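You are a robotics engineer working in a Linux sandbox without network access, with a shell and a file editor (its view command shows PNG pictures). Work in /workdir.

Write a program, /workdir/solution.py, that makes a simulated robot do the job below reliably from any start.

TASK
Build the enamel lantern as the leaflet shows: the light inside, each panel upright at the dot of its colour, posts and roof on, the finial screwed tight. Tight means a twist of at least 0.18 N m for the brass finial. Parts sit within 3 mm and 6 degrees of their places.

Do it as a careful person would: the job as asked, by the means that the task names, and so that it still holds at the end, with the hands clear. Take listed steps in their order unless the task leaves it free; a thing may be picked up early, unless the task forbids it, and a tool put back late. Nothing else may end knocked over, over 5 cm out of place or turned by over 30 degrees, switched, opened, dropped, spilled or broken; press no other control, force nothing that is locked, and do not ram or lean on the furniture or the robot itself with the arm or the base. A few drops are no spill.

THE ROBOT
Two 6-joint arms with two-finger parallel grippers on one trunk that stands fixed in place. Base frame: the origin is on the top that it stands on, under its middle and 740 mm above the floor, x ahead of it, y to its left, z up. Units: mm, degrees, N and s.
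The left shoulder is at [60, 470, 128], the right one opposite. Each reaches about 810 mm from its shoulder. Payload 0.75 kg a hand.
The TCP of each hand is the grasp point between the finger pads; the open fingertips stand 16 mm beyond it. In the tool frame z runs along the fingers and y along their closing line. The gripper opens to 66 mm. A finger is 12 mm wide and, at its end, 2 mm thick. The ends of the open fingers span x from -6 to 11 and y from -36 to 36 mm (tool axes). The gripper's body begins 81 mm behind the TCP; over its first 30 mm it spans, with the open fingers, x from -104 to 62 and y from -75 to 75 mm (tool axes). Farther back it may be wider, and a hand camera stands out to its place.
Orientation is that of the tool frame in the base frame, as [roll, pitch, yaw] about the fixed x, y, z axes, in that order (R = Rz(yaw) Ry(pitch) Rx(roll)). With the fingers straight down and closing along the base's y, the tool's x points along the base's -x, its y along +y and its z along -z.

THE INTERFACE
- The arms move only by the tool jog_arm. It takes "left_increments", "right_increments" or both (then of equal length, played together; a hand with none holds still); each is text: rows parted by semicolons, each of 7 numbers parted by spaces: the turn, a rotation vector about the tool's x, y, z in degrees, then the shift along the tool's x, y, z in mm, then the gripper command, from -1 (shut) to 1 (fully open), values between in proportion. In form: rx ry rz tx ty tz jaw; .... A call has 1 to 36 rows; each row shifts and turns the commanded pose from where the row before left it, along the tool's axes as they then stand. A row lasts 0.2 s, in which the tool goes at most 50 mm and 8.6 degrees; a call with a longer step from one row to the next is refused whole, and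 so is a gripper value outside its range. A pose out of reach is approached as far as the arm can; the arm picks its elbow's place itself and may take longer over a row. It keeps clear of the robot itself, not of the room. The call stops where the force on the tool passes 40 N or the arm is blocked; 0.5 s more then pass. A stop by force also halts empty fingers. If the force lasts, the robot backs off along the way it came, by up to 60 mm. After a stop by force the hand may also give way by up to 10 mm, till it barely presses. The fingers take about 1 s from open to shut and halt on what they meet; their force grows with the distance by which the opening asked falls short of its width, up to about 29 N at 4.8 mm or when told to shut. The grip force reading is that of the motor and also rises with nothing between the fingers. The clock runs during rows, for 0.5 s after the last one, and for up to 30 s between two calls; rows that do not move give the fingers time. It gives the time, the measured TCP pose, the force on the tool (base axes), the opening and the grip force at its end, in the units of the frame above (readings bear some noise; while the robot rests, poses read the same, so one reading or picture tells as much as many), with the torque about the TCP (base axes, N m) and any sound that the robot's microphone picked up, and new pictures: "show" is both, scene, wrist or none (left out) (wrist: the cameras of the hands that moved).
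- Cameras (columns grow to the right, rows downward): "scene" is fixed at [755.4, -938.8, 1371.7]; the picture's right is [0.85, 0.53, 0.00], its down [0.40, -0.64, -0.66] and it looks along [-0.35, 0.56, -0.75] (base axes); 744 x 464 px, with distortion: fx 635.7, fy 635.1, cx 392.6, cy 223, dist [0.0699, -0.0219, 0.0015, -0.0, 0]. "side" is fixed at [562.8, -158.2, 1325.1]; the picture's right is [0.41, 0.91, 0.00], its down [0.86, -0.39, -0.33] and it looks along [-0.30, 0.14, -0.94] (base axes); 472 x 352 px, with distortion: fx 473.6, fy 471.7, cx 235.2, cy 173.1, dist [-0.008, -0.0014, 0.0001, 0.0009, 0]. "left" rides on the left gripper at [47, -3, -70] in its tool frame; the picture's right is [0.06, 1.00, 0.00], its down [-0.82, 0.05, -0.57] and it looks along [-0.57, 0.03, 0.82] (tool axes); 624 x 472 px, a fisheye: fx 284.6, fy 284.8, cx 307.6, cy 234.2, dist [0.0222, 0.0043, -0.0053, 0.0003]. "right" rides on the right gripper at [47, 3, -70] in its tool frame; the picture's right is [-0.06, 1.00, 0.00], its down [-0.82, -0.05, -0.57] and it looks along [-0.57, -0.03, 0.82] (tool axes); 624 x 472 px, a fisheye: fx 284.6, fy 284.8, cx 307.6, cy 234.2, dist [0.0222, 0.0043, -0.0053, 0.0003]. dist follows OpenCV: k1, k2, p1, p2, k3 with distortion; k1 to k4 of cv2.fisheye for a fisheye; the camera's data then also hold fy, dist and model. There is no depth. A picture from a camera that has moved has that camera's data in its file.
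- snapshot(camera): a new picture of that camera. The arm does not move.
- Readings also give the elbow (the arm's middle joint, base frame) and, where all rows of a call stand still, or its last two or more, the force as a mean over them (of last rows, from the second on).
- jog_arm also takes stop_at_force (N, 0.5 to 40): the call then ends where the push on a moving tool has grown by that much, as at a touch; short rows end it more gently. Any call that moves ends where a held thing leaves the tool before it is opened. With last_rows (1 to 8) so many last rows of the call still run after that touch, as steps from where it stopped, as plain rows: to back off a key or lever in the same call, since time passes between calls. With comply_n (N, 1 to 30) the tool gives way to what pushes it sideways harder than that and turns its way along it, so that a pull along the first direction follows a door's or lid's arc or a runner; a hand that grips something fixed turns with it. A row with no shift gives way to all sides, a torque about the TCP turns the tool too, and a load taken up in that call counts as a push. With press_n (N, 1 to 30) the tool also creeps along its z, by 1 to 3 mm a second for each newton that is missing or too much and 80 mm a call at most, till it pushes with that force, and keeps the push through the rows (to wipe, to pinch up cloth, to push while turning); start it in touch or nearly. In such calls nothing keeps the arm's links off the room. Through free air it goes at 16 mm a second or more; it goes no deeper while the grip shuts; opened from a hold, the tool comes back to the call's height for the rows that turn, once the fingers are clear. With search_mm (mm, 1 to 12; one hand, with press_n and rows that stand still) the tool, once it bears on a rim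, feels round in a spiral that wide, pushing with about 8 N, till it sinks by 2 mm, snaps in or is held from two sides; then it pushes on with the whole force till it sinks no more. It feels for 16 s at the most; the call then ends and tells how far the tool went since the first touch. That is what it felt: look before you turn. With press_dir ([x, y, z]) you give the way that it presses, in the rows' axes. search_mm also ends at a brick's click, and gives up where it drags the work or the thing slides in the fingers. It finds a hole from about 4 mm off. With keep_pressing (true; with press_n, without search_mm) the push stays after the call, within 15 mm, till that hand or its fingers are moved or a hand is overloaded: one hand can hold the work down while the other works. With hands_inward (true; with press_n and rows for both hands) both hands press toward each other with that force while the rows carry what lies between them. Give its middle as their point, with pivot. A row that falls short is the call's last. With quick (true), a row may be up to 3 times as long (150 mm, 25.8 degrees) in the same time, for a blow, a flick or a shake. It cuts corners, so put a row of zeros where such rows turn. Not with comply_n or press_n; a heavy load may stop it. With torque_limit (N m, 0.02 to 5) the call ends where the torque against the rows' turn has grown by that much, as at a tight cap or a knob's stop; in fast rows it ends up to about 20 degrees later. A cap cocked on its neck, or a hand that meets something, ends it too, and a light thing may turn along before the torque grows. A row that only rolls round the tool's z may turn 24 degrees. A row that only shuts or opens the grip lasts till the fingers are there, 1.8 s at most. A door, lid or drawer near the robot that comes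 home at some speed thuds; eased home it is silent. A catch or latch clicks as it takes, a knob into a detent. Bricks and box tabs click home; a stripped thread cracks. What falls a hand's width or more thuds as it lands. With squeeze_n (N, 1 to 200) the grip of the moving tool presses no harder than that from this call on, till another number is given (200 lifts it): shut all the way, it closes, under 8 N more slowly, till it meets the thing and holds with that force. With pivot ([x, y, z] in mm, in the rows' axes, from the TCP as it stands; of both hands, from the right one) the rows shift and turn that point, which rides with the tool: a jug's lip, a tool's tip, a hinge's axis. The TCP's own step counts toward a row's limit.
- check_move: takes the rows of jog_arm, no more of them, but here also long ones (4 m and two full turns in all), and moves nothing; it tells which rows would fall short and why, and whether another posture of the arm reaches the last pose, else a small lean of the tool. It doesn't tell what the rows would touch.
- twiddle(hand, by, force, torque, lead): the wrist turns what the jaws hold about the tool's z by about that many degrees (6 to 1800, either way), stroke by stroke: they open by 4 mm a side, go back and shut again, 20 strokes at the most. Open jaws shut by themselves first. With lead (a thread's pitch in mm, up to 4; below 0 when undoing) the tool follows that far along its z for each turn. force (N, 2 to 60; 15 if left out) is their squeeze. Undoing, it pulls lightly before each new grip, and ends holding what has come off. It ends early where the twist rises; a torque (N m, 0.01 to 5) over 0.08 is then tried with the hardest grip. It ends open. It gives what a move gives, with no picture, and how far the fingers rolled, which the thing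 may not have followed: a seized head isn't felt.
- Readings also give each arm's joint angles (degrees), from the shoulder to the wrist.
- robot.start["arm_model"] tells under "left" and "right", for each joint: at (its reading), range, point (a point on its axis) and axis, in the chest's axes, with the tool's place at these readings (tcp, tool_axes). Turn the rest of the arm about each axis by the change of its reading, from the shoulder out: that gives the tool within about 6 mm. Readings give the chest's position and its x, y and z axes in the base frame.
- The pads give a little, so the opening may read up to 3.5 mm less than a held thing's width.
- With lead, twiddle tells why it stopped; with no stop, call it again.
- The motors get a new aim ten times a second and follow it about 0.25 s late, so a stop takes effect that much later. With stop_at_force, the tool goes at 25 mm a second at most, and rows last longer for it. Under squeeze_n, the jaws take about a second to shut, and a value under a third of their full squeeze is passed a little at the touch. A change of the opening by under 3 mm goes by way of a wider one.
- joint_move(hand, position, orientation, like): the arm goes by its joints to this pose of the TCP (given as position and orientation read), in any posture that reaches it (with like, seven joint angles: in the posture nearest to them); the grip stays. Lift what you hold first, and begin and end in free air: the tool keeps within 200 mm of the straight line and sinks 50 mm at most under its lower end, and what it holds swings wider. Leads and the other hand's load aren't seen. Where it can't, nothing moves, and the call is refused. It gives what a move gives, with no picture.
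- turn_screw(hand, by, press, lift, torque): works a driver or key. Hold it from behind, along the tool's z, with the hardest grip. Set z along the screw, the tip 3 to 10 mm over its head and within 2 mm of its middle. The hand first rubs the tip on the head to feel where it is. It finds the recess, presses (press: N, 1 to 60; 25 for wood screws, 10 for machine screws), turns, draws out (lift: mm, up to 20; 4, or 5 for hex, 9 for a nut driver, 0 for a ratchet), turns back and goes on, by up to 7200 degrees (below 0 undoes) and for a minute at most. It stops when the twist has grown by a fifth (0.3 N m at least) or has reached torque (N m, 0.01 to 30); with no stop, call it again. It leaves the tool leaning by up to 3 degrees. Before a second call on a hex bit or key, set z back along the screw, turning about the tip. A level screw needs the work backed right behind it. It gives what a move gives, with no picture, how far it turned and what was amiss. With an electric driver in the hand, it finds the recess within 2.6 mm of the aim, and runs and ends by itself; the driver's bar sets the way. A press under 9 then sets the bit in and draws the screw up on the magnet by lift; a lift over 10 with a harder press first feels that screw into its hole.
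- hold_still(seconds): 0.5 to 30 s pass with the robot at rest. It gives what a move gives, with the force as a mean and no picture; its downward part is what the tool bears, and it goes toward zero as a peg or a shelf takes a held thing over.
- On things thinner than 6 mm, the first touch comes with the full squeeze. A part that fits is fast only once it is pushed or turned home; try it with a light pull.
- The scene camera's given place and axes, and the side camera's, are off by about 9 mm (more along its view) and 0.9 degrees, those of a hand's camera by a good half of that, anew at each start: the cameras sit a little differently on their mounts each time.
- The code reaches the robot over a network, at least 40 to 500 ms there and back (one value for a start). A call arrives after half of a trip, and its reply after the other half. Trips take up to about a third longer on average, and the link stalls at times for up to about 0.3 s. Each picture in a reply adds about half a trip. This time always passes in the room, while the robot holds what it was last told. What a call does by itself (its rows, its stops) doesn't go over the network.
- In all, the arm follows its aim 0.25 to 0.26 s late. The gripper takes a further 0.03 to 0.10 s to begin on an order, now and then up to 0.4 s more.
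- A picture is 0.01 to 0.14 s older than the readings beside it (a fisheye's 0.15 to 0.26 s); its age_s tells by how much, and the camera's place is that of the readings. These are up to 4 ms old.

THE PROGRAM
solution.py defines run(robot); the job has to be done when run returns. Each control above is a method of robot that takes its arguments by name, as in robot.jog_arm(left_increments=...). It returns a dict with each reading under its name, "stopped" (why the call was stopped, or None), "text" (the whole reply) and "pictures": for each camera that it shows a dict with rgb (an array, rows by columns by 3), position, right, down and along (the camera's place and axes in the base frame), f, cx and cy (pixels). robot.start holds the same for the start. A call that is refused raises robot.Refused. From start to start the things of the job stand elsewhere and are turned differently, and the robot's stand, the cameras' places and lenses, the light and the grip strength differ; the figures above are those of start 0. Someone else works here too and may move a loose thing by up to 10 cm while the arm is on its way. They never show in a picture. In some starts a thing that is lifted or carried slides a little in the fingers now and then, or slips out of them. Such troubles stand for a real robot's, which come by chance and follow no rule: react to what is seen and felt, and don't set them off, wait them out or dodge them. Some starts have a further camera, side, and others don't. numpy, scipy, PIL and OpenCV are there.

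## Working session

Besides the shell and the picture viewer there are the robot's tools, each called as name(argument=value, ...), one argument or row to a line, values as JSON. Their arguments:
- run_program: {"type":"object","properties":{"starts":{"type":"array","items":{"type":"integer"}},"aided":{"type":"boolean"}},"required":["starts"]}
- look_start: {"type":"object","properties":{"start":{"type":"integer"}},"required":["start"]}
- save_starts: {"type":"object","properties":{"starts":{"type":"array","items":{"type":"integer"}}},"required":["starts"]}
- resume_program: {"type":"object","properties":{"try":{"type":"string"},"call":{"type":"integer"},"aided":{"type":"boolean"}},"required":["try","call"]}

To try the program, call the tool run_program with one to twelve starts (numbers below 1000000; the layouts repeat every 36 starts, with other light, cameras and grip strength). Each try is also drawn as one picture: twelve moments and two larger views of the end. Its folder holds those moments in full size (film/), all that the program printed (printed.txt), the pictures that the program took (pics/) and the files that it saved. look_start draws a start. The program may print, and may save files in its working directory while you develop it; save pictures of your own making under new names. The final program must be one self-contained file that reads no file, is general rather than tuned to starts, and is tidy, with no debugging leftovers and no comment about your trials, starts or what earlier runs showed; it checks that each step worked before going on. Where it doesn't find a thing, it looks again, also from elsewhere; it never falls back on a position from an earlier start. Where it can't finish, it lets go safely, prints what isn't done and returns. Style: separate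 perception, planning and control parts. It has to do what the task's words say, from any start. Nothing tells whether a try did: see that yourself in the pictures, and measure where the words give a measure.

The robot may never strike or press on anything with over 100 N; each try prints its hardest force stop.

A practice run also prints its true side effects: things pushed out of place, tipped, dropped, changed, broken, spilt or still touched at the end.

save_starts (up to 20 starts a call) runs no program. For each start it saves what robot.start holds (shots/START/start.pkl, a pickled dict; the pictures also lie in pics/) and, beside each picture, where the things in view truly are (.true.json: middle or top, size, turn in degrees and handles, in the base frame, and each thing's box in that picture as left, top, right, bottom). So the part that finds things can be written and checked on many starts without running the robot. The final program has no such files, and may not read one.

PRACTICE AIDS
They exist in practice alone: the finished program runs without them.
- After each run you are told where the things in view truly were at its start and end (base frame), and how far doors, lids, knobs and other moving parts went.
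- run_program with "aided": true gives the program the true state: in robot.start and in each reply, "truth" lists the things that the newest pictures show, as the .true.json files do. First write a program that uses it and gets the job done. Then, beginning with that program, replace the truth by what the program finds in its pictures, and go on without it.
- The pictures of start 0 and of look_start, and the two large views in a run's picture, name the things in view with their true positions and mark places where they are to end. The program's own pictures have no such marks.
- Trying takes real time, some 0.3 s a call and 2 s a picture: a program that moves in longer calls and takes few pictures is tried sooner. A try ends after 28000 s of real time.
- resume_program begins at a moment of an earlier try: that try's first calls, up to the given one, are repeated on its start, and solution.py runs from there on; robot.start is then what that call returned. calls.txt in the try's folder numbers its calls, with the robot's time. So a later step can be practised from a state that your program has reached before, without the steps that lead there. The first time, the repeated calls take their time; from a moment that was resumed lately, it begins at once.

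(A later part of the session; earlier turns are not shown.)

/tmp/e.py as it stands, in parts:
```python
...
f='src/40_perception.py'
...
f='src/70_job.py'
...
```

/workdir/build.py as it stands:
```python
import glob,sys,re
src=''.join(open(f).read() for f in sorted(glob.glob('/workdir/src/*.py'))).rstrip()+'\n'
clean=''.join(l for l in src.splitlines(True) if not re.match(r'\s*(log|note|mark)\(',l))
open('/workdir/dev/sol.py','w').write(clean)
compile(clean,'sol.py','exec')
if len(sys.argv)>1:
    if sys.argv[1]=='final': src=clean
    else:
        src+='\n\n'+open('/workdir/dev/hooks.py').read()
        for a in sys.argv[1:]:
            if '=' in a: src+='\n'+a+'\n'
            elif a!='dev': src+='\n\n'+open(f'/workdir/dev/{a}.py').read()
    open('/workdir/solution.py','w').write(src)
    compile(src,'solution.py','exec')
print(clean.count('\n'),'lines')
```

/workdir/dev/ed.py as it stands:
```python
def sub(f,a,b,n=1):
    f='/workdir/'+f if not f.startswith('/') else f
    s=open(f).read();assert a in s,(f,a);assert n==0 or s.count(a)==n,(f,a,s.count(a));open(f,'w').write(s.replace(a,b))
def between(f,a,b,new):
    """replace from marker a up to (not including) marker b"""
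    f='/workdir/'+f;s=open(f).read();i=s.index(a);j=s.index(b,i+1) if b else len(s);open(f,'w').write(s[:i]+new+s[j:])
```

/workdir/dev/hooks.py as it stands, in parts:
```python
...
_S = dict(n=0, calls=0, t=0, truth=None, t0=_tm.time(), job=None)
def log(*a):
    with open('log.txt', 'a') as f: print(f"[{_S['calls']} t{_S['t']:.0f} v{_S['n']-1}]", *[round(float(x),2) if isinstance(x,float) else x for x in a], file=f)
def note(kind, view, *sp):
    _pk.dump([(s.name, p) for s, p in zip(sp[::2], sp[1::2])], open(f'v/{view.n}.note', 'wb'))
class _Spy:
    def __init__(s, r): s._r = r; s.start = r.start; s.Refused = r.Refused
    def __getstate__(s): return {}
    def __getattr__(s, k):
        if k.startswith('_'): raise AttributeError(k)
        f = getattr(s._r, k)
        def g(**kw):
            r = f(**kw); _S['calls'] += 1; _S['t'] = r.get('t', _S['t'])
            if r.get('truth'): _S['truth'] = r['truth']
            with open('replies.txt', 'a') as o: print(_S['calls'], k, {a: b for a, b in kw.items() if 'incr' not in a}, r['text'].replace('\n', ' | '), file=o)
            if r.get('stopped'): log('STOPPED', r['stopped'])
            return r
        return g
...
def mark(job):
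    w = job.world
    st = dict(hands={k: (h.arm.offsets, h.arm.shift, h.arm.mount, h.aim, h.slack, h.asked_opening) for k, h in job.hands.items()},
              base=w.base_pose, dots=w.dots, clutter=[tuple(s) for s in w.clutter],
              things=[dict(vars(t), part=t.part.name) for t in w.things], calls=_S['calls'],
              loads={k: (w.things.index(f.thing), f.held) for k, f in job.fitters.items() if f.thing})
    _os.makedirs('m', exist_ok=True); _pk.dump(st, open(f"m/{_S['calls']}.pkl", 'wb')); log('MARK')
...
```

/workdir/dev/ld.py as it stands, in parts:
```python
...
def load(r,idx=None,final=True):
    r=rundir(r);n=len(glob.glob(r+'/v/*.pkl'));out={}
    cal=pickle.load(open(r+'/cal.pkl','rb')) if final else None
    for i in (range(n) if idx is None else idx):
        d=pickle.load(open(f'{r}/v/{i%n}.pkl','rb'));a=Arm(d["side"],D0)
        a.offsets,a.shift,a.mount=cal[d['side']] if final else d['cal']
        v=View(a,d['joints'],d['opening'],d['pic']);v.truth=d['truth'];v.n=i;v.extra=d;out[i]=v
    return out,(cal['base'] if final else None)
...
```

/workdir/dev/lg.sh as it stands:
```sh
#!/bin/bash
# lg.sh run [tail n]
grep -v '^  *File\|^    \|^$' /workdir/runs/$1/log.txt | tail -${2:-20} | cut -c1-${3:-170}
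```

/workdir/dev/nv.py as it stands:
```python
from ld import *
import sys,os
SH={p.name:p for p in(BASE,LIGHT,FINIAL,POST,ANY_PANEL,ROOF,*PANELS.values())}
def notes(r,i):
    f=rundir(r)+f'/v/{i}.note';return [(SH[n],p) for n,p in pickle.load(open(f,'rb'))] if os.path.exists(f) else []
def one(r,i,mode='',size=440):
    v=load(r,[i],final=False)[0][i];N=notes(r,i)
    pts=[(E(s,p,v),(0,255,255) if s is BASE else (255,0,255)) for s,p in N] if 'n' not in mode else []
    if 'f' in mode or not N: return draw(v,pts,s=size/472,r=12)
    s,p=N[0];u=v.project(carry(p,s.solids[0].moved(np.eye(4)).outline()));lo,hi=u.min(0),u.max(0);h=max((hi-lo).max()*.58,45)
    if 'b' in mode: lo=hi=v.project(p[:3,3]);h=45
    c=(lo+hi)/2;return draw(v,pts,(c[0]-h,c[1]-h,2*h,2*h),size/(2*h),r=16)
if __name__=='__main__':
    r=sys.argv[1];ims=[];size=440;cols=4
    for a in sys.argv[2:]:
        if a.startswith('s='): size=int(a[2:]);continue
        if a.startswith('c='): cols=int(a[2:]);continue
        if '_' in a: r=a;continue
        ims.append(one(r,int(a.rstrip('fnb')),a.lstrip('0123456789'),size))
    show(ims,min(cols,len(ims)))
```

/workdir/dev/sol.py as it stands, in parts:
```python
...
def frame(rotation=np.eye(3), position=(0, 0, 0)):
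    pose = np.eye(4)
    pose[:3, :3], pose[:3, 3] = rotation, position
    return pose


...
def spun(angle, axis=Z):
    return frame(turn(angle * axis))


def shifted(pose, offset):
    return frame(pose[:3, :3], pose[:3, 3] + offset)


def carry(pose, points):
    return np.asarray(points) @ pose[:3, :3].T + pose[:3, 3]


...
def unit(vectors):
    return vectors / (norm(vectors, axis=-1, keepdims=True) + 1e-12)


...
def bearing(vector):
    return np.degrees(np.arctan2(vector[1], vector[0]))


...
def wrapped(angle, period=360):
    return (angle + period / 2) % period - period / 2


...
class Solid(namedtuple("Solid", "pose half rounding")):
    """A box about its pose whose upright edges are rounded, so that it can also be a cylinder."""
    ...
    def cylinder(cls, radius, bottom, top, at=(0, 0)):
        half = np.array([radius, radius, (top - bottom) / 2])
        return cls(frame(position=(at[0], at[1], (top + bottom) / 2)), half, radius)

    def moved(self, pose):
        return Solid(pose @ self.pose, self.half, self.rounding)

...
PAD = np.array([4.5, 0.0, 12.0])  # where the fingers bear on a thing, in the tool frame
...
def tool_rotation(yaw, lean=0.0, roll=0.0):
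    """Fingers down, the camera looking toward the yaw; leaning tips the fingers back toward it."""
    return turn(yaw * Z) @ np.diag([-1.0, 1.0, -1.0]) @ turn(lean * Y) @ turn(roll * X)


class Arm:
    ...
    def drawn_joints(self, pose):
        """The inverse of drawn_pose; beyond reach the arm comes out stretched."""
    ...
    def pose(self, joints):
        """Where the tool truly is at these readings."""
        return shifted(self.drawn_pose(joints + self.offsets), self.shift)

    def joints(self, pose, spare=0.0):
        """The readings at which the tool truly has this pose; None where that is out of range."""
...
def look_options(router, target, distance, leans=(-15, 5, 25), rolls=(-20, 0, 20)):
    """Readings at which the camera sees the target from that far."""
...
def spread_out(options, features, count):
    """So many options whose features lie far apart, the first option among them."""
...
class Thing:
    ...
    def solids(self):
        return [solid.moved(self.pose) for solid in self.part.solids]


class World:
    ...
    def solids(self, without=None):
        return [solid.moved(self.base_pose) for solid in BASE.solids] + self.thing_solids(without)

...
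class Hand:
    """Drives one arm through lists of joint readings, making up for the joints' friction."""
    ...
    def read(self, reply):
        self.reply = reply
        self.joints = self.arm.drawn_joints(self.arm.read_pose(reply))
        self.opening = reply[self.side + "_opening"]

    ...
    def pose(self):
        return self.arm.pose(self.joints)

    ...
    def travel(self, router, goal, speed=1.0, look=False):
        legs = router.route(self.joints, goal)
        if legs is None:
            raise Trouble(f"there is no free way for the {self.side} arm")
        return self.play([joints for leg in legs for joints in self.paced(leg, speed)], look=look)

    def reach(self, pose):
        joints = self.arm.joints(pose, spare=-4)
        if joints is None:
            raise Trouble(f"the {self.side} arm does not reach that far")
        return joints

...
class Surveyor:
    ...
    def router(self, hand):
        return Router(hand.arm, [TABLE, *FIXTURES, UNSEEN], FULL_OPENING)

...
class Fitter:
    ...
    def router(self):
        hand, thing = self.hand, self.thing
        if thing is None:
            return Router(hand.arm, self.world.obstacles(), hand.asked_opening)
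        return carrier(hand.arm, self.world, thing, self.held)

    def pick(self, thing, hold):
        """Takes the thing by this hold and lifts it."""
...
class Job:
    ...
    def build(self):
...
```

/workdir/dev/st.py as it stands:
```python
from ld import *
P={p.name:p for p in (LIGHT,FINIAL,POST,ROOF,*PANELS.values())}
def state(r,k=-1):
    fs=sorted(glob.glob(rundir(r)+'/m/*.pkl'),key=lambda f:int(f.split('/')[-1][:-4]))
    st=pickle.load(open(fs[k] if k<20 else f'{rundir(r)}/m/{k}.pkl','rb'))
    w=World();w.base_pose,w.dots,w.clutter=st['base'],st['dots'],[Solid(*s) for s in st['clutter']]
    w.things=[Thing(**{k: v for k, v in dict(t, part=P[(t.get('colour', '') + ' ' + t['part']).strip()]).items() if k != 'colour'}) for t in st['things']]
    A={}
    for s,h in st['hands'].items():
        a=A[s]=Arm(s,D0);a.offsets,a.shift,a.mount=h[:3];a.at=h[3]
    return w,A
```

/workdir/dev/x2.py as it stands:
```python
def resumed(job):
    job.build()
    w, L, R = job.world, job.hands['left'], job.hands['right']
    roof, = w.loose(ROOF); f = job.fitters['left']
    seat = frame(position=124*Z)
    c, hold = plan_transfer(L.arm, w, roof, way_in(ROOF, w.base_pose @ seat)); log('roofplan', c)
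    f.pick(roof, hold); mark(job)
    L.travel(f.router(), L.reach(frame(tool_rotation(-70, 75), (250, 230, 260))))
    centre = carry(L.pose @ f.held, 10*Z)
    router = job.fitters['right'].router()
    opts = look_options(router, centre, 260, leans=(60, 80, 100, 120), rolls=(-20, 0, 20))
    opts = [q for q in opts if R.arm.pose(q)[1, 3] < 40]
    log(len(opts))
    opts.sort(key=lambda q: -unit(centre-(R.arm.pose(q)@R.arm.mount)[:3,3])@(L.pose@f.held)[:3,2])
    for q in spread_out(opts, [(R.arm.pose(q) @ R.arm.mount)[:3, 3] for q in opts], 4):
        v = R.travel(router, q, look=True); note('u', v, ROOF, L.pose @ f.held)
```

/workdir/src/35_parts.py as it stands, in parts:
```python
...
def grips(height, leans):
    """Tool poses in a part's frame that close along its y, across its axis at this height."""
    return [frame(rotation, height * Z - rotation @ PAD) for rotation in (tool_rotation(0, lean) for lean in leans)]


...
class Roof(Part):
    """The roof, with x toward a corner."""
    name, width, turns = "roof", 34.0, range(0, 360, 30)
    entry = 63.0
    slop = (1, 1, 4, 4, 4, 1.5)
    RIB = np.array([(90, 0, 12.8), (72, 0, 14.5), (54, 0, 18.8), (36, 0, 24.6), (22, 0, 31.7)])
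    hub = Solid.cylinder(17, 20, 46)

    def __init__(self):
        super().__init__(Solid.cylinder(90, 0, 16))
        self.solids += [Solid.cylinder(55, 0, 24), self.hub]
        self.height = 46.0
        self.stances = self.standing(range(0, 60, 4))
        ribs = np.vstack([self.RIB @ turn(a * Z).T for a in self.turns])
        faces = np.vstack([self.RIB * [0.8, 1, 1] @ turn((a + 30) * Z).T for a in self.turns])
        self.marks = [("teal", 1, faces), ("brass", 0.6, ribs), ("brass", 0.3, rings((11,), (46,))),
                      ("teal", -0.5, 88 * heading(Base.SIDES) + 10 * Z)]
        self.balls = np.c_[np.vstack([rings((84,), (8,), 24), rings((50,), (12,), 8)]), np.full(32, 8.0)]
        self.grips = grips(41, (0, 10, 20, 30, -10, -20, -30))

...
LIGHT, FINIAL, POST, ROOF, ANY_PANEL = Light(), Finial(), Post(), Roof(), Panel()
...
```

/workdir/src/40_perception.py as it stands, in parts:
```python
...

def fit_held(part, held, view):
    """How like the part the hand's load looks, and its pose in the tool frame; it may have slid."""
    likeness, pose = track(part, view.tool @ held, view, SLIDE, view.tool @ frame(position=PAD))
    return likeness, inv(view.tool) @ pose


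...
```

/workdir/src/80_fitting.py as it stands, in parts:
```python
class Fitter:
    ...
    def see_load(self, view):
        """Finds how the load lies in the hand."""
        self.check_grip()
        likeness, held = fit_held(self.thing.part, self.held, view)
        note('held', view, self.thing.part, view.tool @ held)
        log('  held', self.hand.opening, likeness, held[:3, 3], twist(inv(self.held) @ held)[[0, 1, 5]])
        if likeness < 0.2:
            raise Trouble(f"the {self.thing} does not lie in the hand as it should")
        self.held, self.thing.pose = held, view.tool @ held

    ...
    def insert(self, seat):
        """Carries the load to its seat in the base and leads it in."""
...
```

View /workdir/pics/m.png

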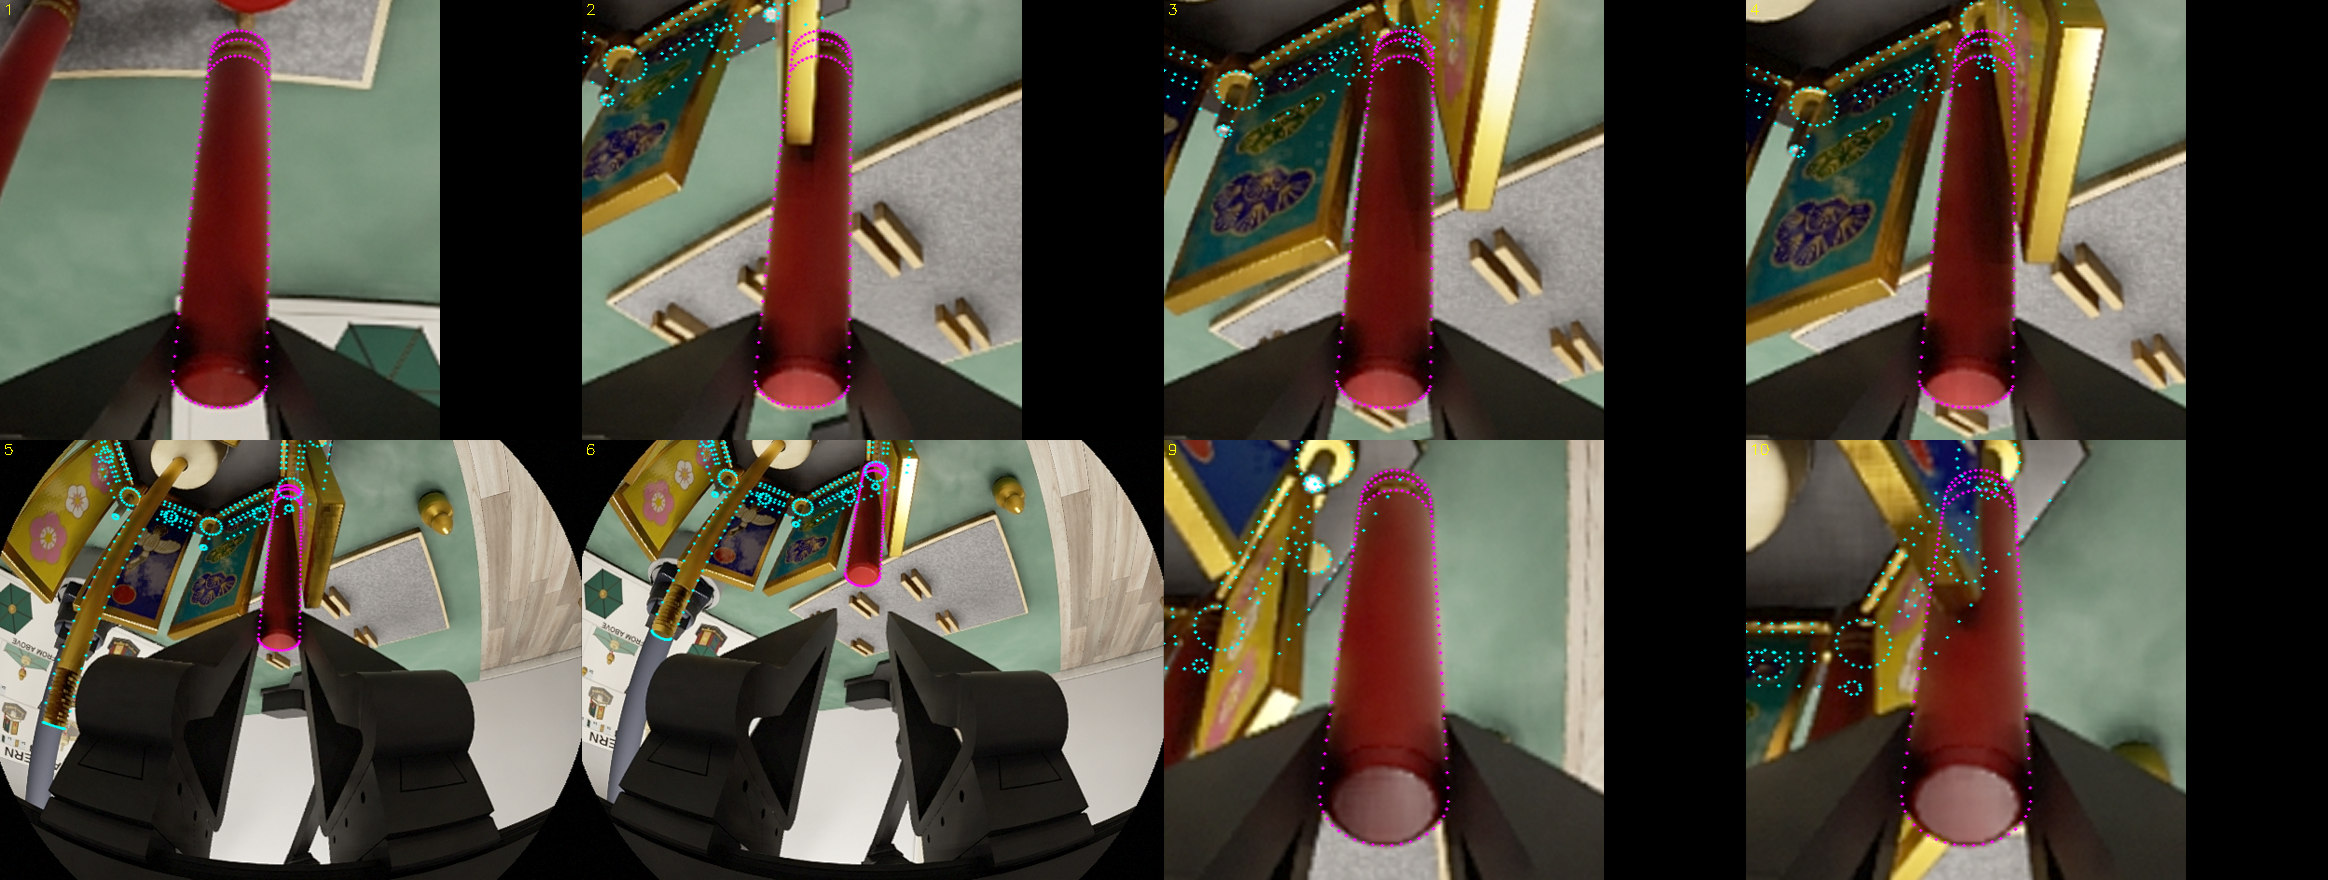

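```bash
cd /workdir; python3 - <<'EOF'
import sys,json; sys.path.insert(0,'/workdir/dev')
from ed import *
sub('src/40_perception.py','def fit_held(part, held, view):','def fit_held(part, held, view, blockers):')
sub('src/40_perception.py','view.tool @ frame(position=PAD))\n    return','view.tool @ frame(position=PAD), blockers)\n    return')
sub('src/80_fitting.py','fit_held(self.thing.part, self.held, view)','fit_held(self.thing.part, self.held, view, self.world.solids(self.thing))')
sub('src/80_fitting.py','if likeness < 0.2:','if likeness < 0.1:')
sub('dev/hooks.py',"            if r.get('truth'): _S['truth'] = r['truth']\n","            if r.get('truth'): _S['truth'] = r['truth']; _leans(r['truth'])\n")
sub('dev/hooks.py',"class _Spy:","""def _leans(T):
    b = [t for t in T if 'base' in t['name']]
    if b: _S['b'] = np.array(b[0]['middle'])
    if 'b' not in _S: return
    L = _S.setdefault('L', {}); ch = False
    for t in T:
        d = np.array(t['middle']) - _S['b']
        if 'panel' in t['name'] and norm(d[:2]) < 70 and t['middle'][2] < 76.5:
            k = int(bearing(d) % 360 // 10 * 10); k = min(list(L) + [k], key=lambda j: abs(wrapped(j - k)) - 25 * (j in L)); x = round(norm(d[:2]) - 57.15)
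            if abs(L.get(k, 99) - x) > 1: L[k] = x; ch = True
    if ch: log('LEANS', L)
_play = Hand.play
def _p(self, path, touching=False, **k):
    a, sl = self.aim, self.slack
    r = _play(self, path, touching, **k)
    with open('moves.txt', 'a') as f: print(_S['calls'], self.arm.sign, int(touching), len(path), self.opening, *np.r_[a, path[-1], self.joints, sl, self.slack].round(3), file=f)
    return r
Hand.play = _p
class _Spy:""")
print(json.load(open('/workdir/shots/0/pics/000_scene.true.json'))if 0 else '')
EOF
ls shots/0 shots/0/pics | head; head -c 500 shots/0/pics/*scene.true.json; python3 build.py x2 "RESUME='013_start6:109'"
```

```text
shots/0:
pics
start.pkl

shots/0/pics:
000_left.json
000_left.png
000_left.true.json
000_right.json
000_right.png
{"time_s": 0.0, "things": [{"name": "lantern base", "centre": [252.0, 6.0, 94.0], "size": [188.0, 163.0, 187.0], "yaw": -56.0, "tilt": 0, "foot_top_z": [0.0, 187.0], "box": [383, 205, 444, 279]}, {"name": "blue crane panel", "centre": [200.0, -280.0, 67.0], "size": [46.0, 6.0, 114.0], "yaw": 90.0, "tilt": 0, "foot_top_z": [10.0, 124.0], "box": [328, 285, 343, 326]}, {"name": "teal pine panel", "centre": [125.0, -190.0, 67.0], "size": [46.0, 6.0, 114.0], "yaw": 90.0, "tilt": 0, "foot_top_z": [10.1696 lines
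```

```bash
cd /workdir; sed -i "s/\['middle'\]/['centre']/g" dev/hooks.py; python3 - <<'EOF'
import sys,json; sys.path.insert(0,'/workdir/dev')
from ed import *
sub('dev/hooks.py',"def _leans(T):\n","def _leans(T):\n    T = T['things'] if isinstance(T, dict) else T\n")
EOF
python3 build.py x2 "RESUME='013_start6:109'"
```

```text
1696 lines
```

resume_program(
  try="013_start6",
  call=109,
  aided=true,
)

```text
start 6: the program ran to its end; ended at 668 s after 51 calls; force stops 0; side effects: lantern post4 is still touched; picture: runs/015_start6/film.png
truly, at the start (base frame, mm): lantern base middle [222.0, 13.0, 94.0], turned -10.0 degrees; blue crane panel middle [200.0, -280.0, 67.0], turned 90.0 degrees; teal pine panel middle [125.0, -190.0, 67.0], turned 90.0 degrees; yellow blossom panel middle [50.0, -280.0, 67.0], turned 90.0 degrees; blue crane panel middle [50.0, -190.0, 67.0], turned 90.0 degrees; teal pine panel middle [200.0, -190.0, 67.0], turned 90.0 degrees; yellow blossom panel middle [125.0, -280.0, 67.0], turned 90.0 degrees; red lantern post middle [95.0, 195.0, 63.0], turned 90.0 degrees; red lantern post middle [95.0, 255.0, 63.0], turned 90.0 degrees; red lantern post middle [95.0, 315.0, 63.0], turned 90.0 degrees; red lantern post middle [40.0, 195.0, 63.0], turned 90.0 degrees; red lantern post middle [40.0, 255.0, 63.0], turned 90.0 degrees; red lantern post middle [40.0, 315.0, 63.0], turned 90.0 degrees; cream ring light middle [246.0, -259.0, 29.0], turned 144.0 degrees; green lantern roof middle [220.0, 255.0, 34.0], turned 90.0 degrees; brass finial middle [327.0, -126.0, 20.0], turned 134.0 degrees
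truly, at the end (base frame, mm): lantern base middle [222.0, 12.0, 94.0], turned -10.0 degrees; blue crane panel middle [276.0, 32.0, 75.0], turned 110.0 degrees; teal pine panel middle [213.0, -38.0, 75.0], turned 170.0 degrees; yellow blossom panel middle [271.0, -28.0, 75.0], turned 50.0 degrees; blue crane panel middle [174.0, -5.0, 75.0], turned 110.0 degrees; teal pine panel middle [230.0, 63.0, 75.0], turned 170.0 degrees; yellow blossom panel middle [178.0, 49.0, 75.0], turned -129.0 degrees; red lantern post middle [287.0, 1.0, 83.0], turned 66.0 degrees; red lantern post middle [180.0, -39.0, 83.0], turned 19.0 degrees; red lantern post middle [95.0, 315.0, 63.0], turned 90.0 degrees; red lantern post middle [245.0, -49.0, 83.0], turned -100.0 degrees; red lantern post middle [264.0, 63.0, 107.0], turned 138.0 degrees; red lantern post middle [40.0, 315.0, 63.0], turned 90.0 degrees; cream ring light middle [221.0, 12.0, 37.0], turned 68.0 degrees; green lantern roof middle [220.0, 255.0, 34.0], turned 90.0 degrees; brass finial middle [327.0, -126.0, 20.0], turned 134.0 degrees
```

```bash
cd /workdir; grep 'LEANS\|insert\|RELEASED' runs/015_start6/log.txt | cut -c1-120; dev/lg.sh 015_start6 42 120 | grep -v '  held\|rehearsed' | tail -32
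```

```text
[110 t418 v-1] LEANS {10: 0, 250: -2, 320: 7, 200: -6, 80: -7, 140: 0}
[115 t442 v1]  insert post [ 80.61  32.55  65.13 -31.29  74.85  74.66] 30.55
[122 t473 v6]   RELEASED 0.41 [ 0.98 -0.35 -0.13 -0.66 -0.22 -0.68]
[127 t496 v8]  insert post [ 62.68  29.62  65.01   3.84  79.78 -40.58] 9.07
[133 t523 v13]   RELEASED 0.49522156 [ 0.47 -0.25  0.05  0.71 -0.07 -0.29]
[138 t544 v15]  insert post [79.07 28.96 66.47 -8.17 77.56 38.3 ] 10.76
[144 t571 v20]   RELEASED 0.58 [-0.13  0.55  0.07 -0.18 -0.01 -0.47]
[149 t590 v22]  insert post [62.34 22.9  76.12  0.5  84.58 19.38] 2.87
[152 t609 v24] LEANS {10: 0, 250: -4, 320: 7, 200: -6, 80: -7, 140: 0}
[156 t638 v28] LEANS {10: 0, 250: -6, 320: 7, 200: -6, 80: -7, 140: 0}
[151 t601 v24]   base 0.76 113.45 [ 0.22 -0.75  0.15  1.21  0.42  0.61]
[151 t601 v24]    seen [ 2.28  0.33 -0.13 -1.32  5.21 25.22]
[152 t609 v24] LEANS {10: 0, 250: -4, 320: 7, 200: -6, 80: -7, 140: 0}
[152 t609 v25]    tried [-1.5   0.53  0.13 -2.54 -6.95 24.72] [3.3, -4.3, 16.1]
[152 t609 v25]   base 0.76 125.95 [ 0.41 -0.4  -0.21 -0.13 -0.05  0.11]
[152 t609 v25]    seen [-2.36 -0.01  0.43 -0.47 -7.15 24.54]
[153 t616 v26]   base 0.74 126.12 [ 0.05 -0.24 -0.08  0.41 -0.08  0.49]
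[153 t616 v26]    seen [-2.35  1.37  0.26 -4.42 -4.48 23.98]
[154 t624 v27]    tried [-1.21  0.32 -0.23 -1.39 -4.58 23.42] [3.4, -4.1, 15.2]
[154 t624 v27]   base 0.75 117.03 [ 0.19 -0.22 -0.05  0.02  0.17 -0.29]
[154 t624 v27]    seen [ 0.97 -0.27 -0.24  0.13 -0.32 23.8 ]
[155 t631 v28]   base 0.76 121.48 [ 0.06  0.06  0.   -0.49  0.12 -0.02]
[155 t631 v28]    seen [-1.41  0.83 -0.14 -1.83 -2.91 25.3 ]
[156 t638 v28] LEANS {10: 0, 250: -6, 320: 7, 200: -6, 80: -7, 140: 0}
[156 t638 v29]    tried [-0.84  0.3   0.02 -0.76 -3.96 23.75] [2.4, -2.7, 12.7]
[156 t638 v29]   base 0.78 124.91 [-0.15  0.06  0.1   0.23 -0.03  0.02]
[156 t638 v29]    seen [ 1.43 -0.59 -0.13  0.29 -0.34 24.28]
[157 t645 v30]   base 0.77 124.07 [ 0.07 -0.03 -0.1  -0.02 -0.13  0.19]
[157 t645 v30]    seen [-0.46  0.36  0.04  0.25 -1.19 25.87]
[158 t653 v31]    tried [-1.06  0.1   0.16 -0.44 -4.21 23.64] [2.2, -4.1, 13.9]
[158 t653 v31]   base 0.79 128.36 [-0.06  0.    0.14 -0.03  0.15 -0.18]
[158 t653 v31]    seen [ 0.7  -0.11  0.02 -0.03 -1.75 23.97]
[159 t660 v32]   base 0.74 122.77 [ 0.07 -0.02 -0.09 -0.06 -0.06  0.16]
[159 t660 v32]    seen [-0.88  0.34 -0.03 -0.24 -1.69 26.17]
[160 t668 v33]    tried [-1.27  0.46  0.09 -0.6  -4.52 23.5 ] [3.8, -3.6, 14.4]
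[160 t668 v33]   base 0.75 128.13 [-0.05  0.11  0.04  0.14  0.03  0.03]
[160 t668 v33]    seen [ 1.01 -0.56  0.02  0.56 -0.71 23.99]
[160 t668 v33] TROUBLE the post does not go in
[160 t668 v33] END real 536 cpu 26
```

```bash
cd /workdir; grep -A9 '^\[149.*insert' runs/015_start6/log.txt | cut -c1-130; cd dev; python3 nv.py 015_start6 22 23 24 25 27 30 s=400 c=3
```

```text
[149 t590 v22]  insert post [62.34 22.9  76.12  0.5  84.58 19.38] 2.87
[150 t595 v23]   held 14.6 0.43 [  1.01   0.88 109.03] [0.65 0.19 0.14]
[150 t595 v23]   base 0.68 104.47 [-0.58  1.16  0.26 -1.36 -2.18  0.17]
[150 t595 v23]    seen [ 2.02 -0.79 -0.16 13.88 -0.06 50.91]
[151 t601 v24]    rehearsed [-0.1  -0.26  0.   -1.09  1.34 27.03]
[151 t601 v24]   held 14.6 0.5 [  5.24   1.14 109.51] [ 2.6  -0.16 -0.33]
[151 t601 v24]   base 0.76 113.45 [ 0.22 -0.75  0.15  1.21  0.42  0.61]
[151 t601 v24]    seen [ 2.28  0.33 -0.13 -1.32  5.21 25.22]
[152 t609 v24] LEANS {10: 0, 250: -4, 320: 7, 200: -6, 80: -7, 140: 0}
[152 t609 v25]    tried [-1.5   0.53  0.13 -2.54 -6.95 24.72] [3.3, -4.3, 16.1]
```

View /workdir/pics/m.png

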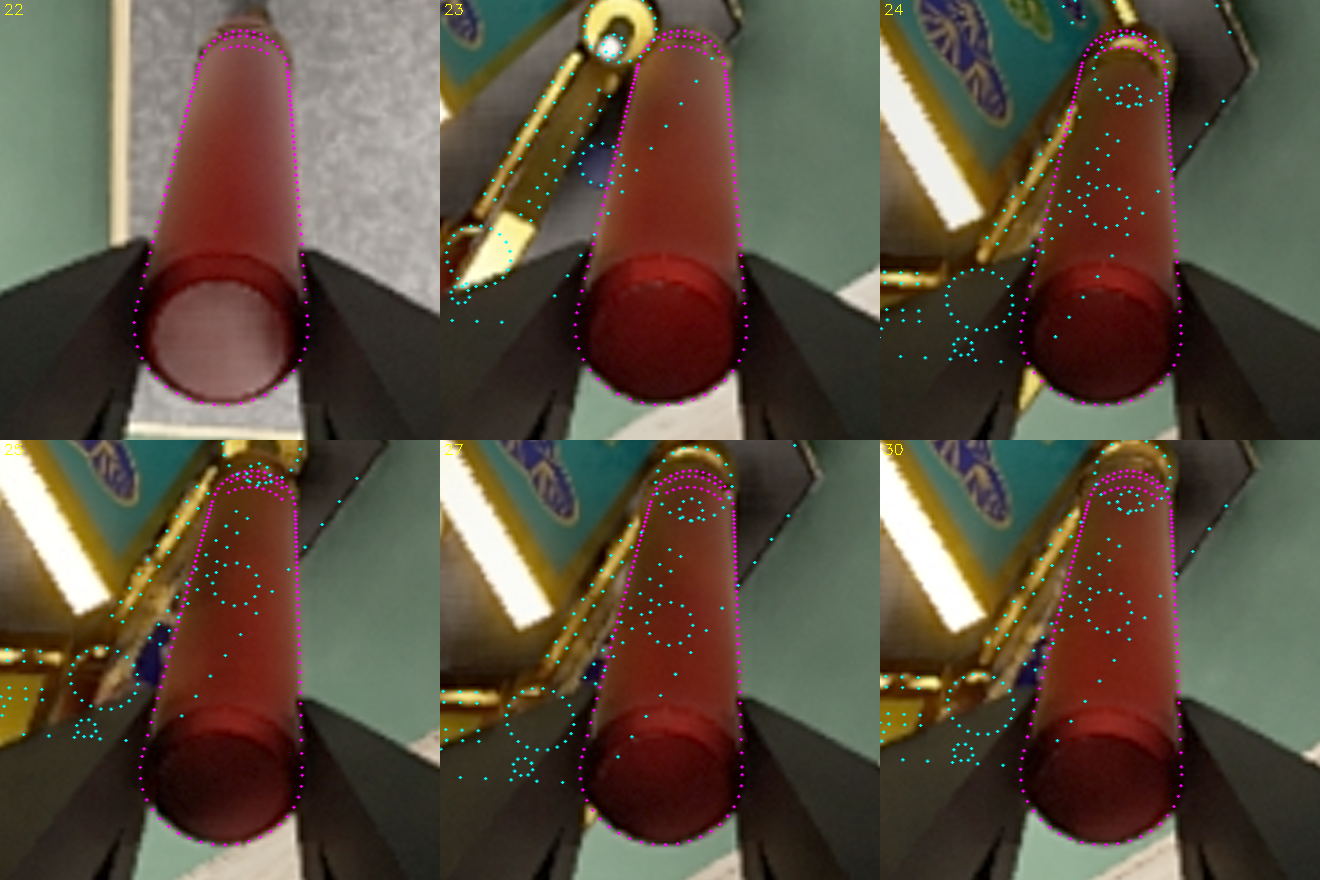

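```bash
cd /workdir; python3 - <<'EOF'
import sys,json; sys.path.insert(0,'/workdir/dev')
from ed import *
sub('dev/hooks.py',"r = f(**kw); _S['calls'] += 1;","t0 = _tm.time(); r = f(**kw); _S['calls'] += 1;")
sub('dev/hooks.py',"print(_S['calls'], k, {a","print(_S['calls'], k, round(_tm.time() - t0, 1), {a")
s=open('dev/x2.py').read().replace('def resumed(job):\n    job.build()\n','def _b(job):\n')+'''
    mark(job)
    L.travel(f.router(), L.reach(shifted(roof0 @ hold, 30*Z)))
Job.build = _b
'''
s=s.replace("    f.pick(roof","    roof0 = roof.pose\n    f.pick(roof")
open('dev/x2.py','w').write(s)
EOF
python3 build.py x2
```

```text
1696 lines
```

run_program(
  starts=[6],
  aided=true,
)

```text
start 6: the program ran to its end; ended at 121 s after 32 calls; force stops 0; side effects: lantern roof is still touched; picture: runs/016_start6/film.png
truly, at the start (base frame, mm): lantern base middle [222.0, 13.0, 94.0], turned -10.0 degrees; blue crane panel middle [200.0, -280.0, 67.0], turned 90.0 degrees; teal pine panel middle [125.0, -190.0, 67.0], turned 90.0 degrees; yellow blossom panel middle [50.0, -280.0, 67.0], turned 90.0 degrees; blue crane panel middle [50.0, -190.0, 67.0], turned 90.0 degrees; teal pine panel middle [200.0, -190.0, 67.0], turned 90.0 degrees; yellow blossom panel middle [125.0, -280.0, 67.0], turned 90.0 degrees; red lantern post middle [95.0, 195.0, 63.0], turned 90.0 degrees; red lantern post middle [95.0, 255.0, 63.0], turned 90.0 degrees; red lantern post middle [95.0, 315.0, 63.0], turned 90.0 degrees; red lantern post middle [40.0, 195.0, 63.0], turned 90.0 degrees; red lantern post middle [40.0, 255.0, 63.0], turned 90.0 degrees; red lantern post middle [40.0, 315.0, 63.0], turned 90.0 degrees; cream ring light middle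 [246.0, -259.0, 29.0], turned 144.0 degrees; green lantern roof middle [220.0, 255.0, 34.0], turned 90.0 degrees; brass finial middle [327.0, -126.0, 20.0], turned 134.0 degrees
truly, at the end (base frame, mm): lantern base middle [165.0, 15.0, 94.0], turned -10.0 degrees; blue crane panel middle [200.0, -280.0, 67.0], turned 90.0 degrees; teal pine panel middle [125.0, -190.0, 67.0], turned 90.0 degrees; yellow blossom panel middle [50.0, -280.0, 67.0], turned 90.0 degrees; blue crane panel middle [50.0, -190.0, 67.0], turned 90.0 degrees; teal pine panel middle [200.0, -190.0, 67.0], turned 90.0 degrees; yellow blossom panel middle [125.0, -280.0, 67.0], turned 90.0 degrees; red lantern post middle [95.0, 195.0, 63.0], turned 90.0 degrees; red lantern post middle [95.0, 255.0, 63.0], turned 90.0 degrees; red lantern post middle [95.0, 315.0, 63.0], turned 90.0 degrees; red lantern post middle [40.0, 195.0, 63.0], turned 90.0 degrees; red lantern post middle [40.0, 255.0, 63.0], turned 90.0 degrees; red lantern post middle [40.0, 315.0, 63.0], turned 90.0 degrees; cream ring light middle [246.0, -259.0, 29.0], turned 144.0 degrees; green lantern roof middle [219.0, 256.0, 67.0], turned 89.0 degrees; brass finial middle [327.0, -126.0, 20.0], turned 134.0 degrees
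```

```bash
cd /workdir; dev/lg.sh 016_start6 7; cut -d' ' -f1-4,6-7 runs/016_start6/replies.txt | tr -d "{}'" | awk '{printf "%s:%s/%s ",$1,$3,$5 $6}'; cd dev; python3 - <<'EOF'
from ld import *
V,_=load('016_start6')
print([(i,round(v.extra['t']),[t['centre'][:2] for t in v.truth if 'base' in t['name']]) for i,v in V.items() if v.truth])
EOF
python3 nv.py 016_start6 26f 27f 28n 29n 30n 31n s=420 c=3
```

```text
[27 t98 v25] roofplan 1.27
[29 t111 v26] pick roof 0.54 [-0.23  0.3   0.37  0.57  0.92  0.76]
[30 t116 v26]   at grasp [ 0.1   0.24 -0.28  0.68 -0.62  1.18]
[32 t120 v27]   held 32.5 0.52 [-3.05  0.27 50.85] [-0.22 -0.32  0.1 ]
[32 t120 v27] MARK
[32 t120 v27] TROUBLE the left arm does not reach that far
[32 t120 v27] END real 192 cpu 12
1:3.5/| 2:5.3/show:wrist 3:4.2/show:wrist 4:4.5/show:wrist 5:7.2/show:wrist 6:5.3/show:wrist 7:5.6/t:22.8 8:7.0/t:27.4 9:6.0/t:30.4 10:5.6/show:wrist 11:6.1/show:wrist 12:5.6/show:wrist 13:6.8/show:wrist 14:3.4/t:47.3 15:6.6/t:51.6 16:5.6/show:wrist 17:7.2/show:wrist 18:4.8/show:wrist 19:4.7/show:wrist 20:5.3/t:71.5 21:5.6/t:76.0 22:4.8/show:wrist 23:4.5/show:wrist 24:9.9/show:wrist 25:6.4/t:92.2 26:5.5/t:95.2 27:4.4/t:98.1 28:8.2/| 29:7.1/t:110.8 30:5.0/| 31:2.9/| 32:6.3/t:120.3 [(0, 0, [[222.0, 13.0]]), (1, 0, [[222.0, 13.0]]), (2, 6, [[165.0, 15.0]]), (3, 10, [[165.0, 15.0]]), (4, 12, [[165.0, 15.0]]), (5, 17, [[165.0, 15.0]]), (6, 20, [[165.0, 15.0]]), (7, 23, [[165.0, 15.0]]), (8, 27, [[165.0, 15.0]]), (9, 30, [[165.0, 15.0]]), (10, 34, [[165.0, 15.0]]), (11, 37, [[165.0, 15.0]]), (12, 40, [[165.0, 15.0]]), (13, 44, [[165.0, 15.0]]), (14, 52, [[165.0, 15.0]]), (15, 56, [[165.0, 15.0]]), (16, 62, [[165.0, 15.0]]), (17, 65, [[165.0, 15.0]]), (18, 68, [[165.0, 15.0]]), (19, 72, [[165.0, 15.0]]), (20, 76, [[165.0, 15.0]]), (21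, 79, [[165.0, 15.0]]), (22, 82, [[165.0, 15.0]]), (23, 89, [[165.0, 15.0]]), (24, 92, [[165.0, 15.0]]), (25, 95, [[165.0, 15.0]]), (26, 111, [[165.0, 15.0]]), (27, 120, [[165.0, 15.0]])]
```

View /workdir/pics/m.png

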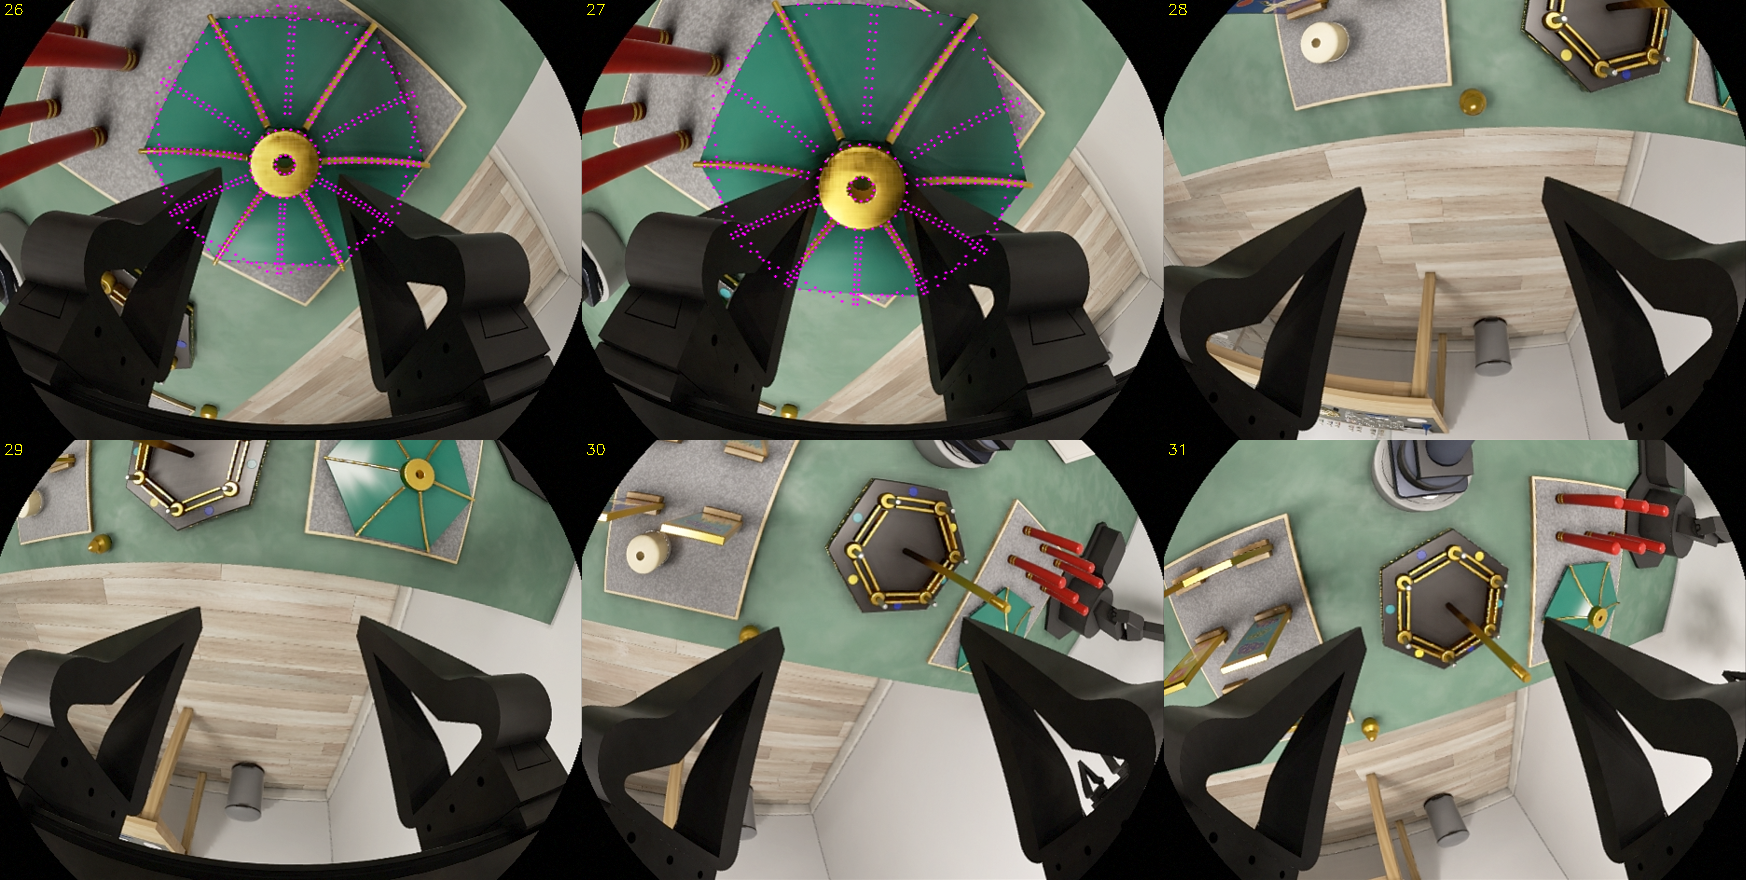

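```bash
cd /workdir; python3 - <<'EOF'
import sys,json; sys.path.insert(0,'/workdir/dev')
from ed import *
sub('src/35_parts.py','"roof", 34.0, range(0, 360, 30)','"roof", 34.0, range(0, 360, 60)')
sub('src/35_parts.py','self.grips = grips(41, (0, 10, 20, 30, -10, -20, -30))','self.grips = [spun(angle) @ grip for grip in grips(41, (0, 15, -15, 30, -30)) for angle in (30, 0)]')
EOF
cat > dev/x2.py <<'EOF'
def resumed(job):
    w, L, R = job.world, job.hands['left'], job.hands['right']; f = job.fitters['left']
    for p in ((330, 150, 300), (350, 130, 330), (380, 130, 300)):
        q = L.arm.joints(frame(tool_rotation(-52, 80), p))
        if q is not None: break
    L.travel(f.router(), q)
    centre = carry(L.pose @ f.held, 10*Z)
    router = job.fitters['right'].router()
    router.solids = router.solids + [Solid.cylinder(100, -10, 200).moved(L.pose @ f.held)]
    opts = look_options(router, centre, 230, leans=(60, 80, 100, 120), rolls=(-20, 0, 20))
    log(len(opts))
    opts.sort(key=lambda q: -unit(centre-(R.arm.pose(q)@R.arm.mount)[:3,3])@(L.pose@f.held)[:3,2])
    for q in spread_out(opts, [(R.arm.pose(q) @ R.arm.mount)[:3, 3] for q in opts], 4):
        v = R.travel(router, q, look=True); note('u', v, ROOF, L.pose @ f.held)
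EOF
python3 build.py x2 "RESUME='016_start6:32'"; cd dev; python3 - <<'EOF'
from st import *
w,A=state('016_start6')
for p in ((330, 150, 300), (350, 130, 330), (380, 130, 300)): print(A['left'].drawn_joints(frame(tool_rotation(-52, 80), p)))
EOF
```

```text
1696 lines
[  50.53   60.12   11.31 -170.39  171.31 -170.75]
[  50.29   58.49   11.31 -170.57  169.67 -171.01]
[  48.29   61.37   11.31 -153.33  171.85 -154.21]
```

resume_program(
  try="016_start6",
  call=32,
  aided=true,
)

```text
start 6: the program ran to its end; ended at 118 s after 0 calls; force stops 0; side effects: lantern roof is still touched; picture: runs/017_start6/film.png
truly, at the start (base frame, mm): lantern base middle [222.0, 13.0, 94.0], turned -10.0 degrees; blue crane panel middle [200.0, -280.0, 67.0], turned 90.0 degrees; teal pine panel middle [125.0, -190.0, 67.0], turned 90.0 degrees; yellow blossom panel middle [50.0, -280.0, 67.0], turned 90.0 degrees; blue crane panel middle [50.0, -190.0, 67.0], turned 90.0 degrees; teal pine panel middle [200.0, -190.0, 67.0], turned 90.0 degrees; yellow blossom panel middle [125.0, -280.0, 67.0], turned 90.0 degrees; red lantern post middle [95.0, 195.0, 63.0], turned 90.0 degrees; red lantern post middle [95.0, 255.0, 63.0], turned 90.0 degrees; red lantern post middle [95.0, 315.0, 63.0], turned 90.0 degrees; red lantern post middle [40.0, 195.0, 63.0], turned 90.0 degrees; red lantern post middle [40.0, 255.0, 63.0], turned 90.0 degrees; red lantern post middle [40.0, 315.0, 63.0], turned 90.0 degrees; cream ring light middle [246.0, -259.0, 29.0], turned 144.0 degrees; green lantern roof middle [220.0, 255.0, 34.0], turned 90.0 degrees; brass finial middle [327.0, -126.0, 20.0], turned 134.0 degrees
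truly, at the end (base frame, mm): lantern base middle [165.0, 15.0, 94.0], turned -10.0 degrees; blue crane panel middle [200.0, -280.0, 67.0], turned 90.0 degrees; teal pine panel middle [125.0, -190.0, 67.0], turned 90.0 degrees; yellow blossom panel middle [50.0, -280.0, 67.0], turned 90.0 degrees; blue crane panel middle [50.0, -190.0, 67.0], turned 90.0 degrees; teal pine panel middle [200.0, -190.0, 67.0], turned 90.0 degrees; yellow blossom panel middle [125.0, -280.0, 67.0], turned 90.0 degrees; red lantern post middle [95.0, 195.0, 63.0], turned 90.0 degrees; red lantern post middle [95.0, 255.0, 63.0], turned 90.0 degrees; red lantern post middle [95.0, 315.0, 63.0], turned 90.0 degrees; red lantern post middle [40.0, 195.0, 63.0], turned 90.0 degrees; red lantern post middle [40.0, 255.0, 63.0], turned 90.0 degrees; red lantern post middle [40.0, 315.0, 63.0], turned 90.0 degrees; cream ring light middle [246.0, -259.0, 29.0], turned 144.0 degrees; green lantern roof middle [219.0, 256.0, 66.0], turned 90.0 degrees; brass finial middle [327.0, -126.0, 20.0], turned 134.0 degrees
```

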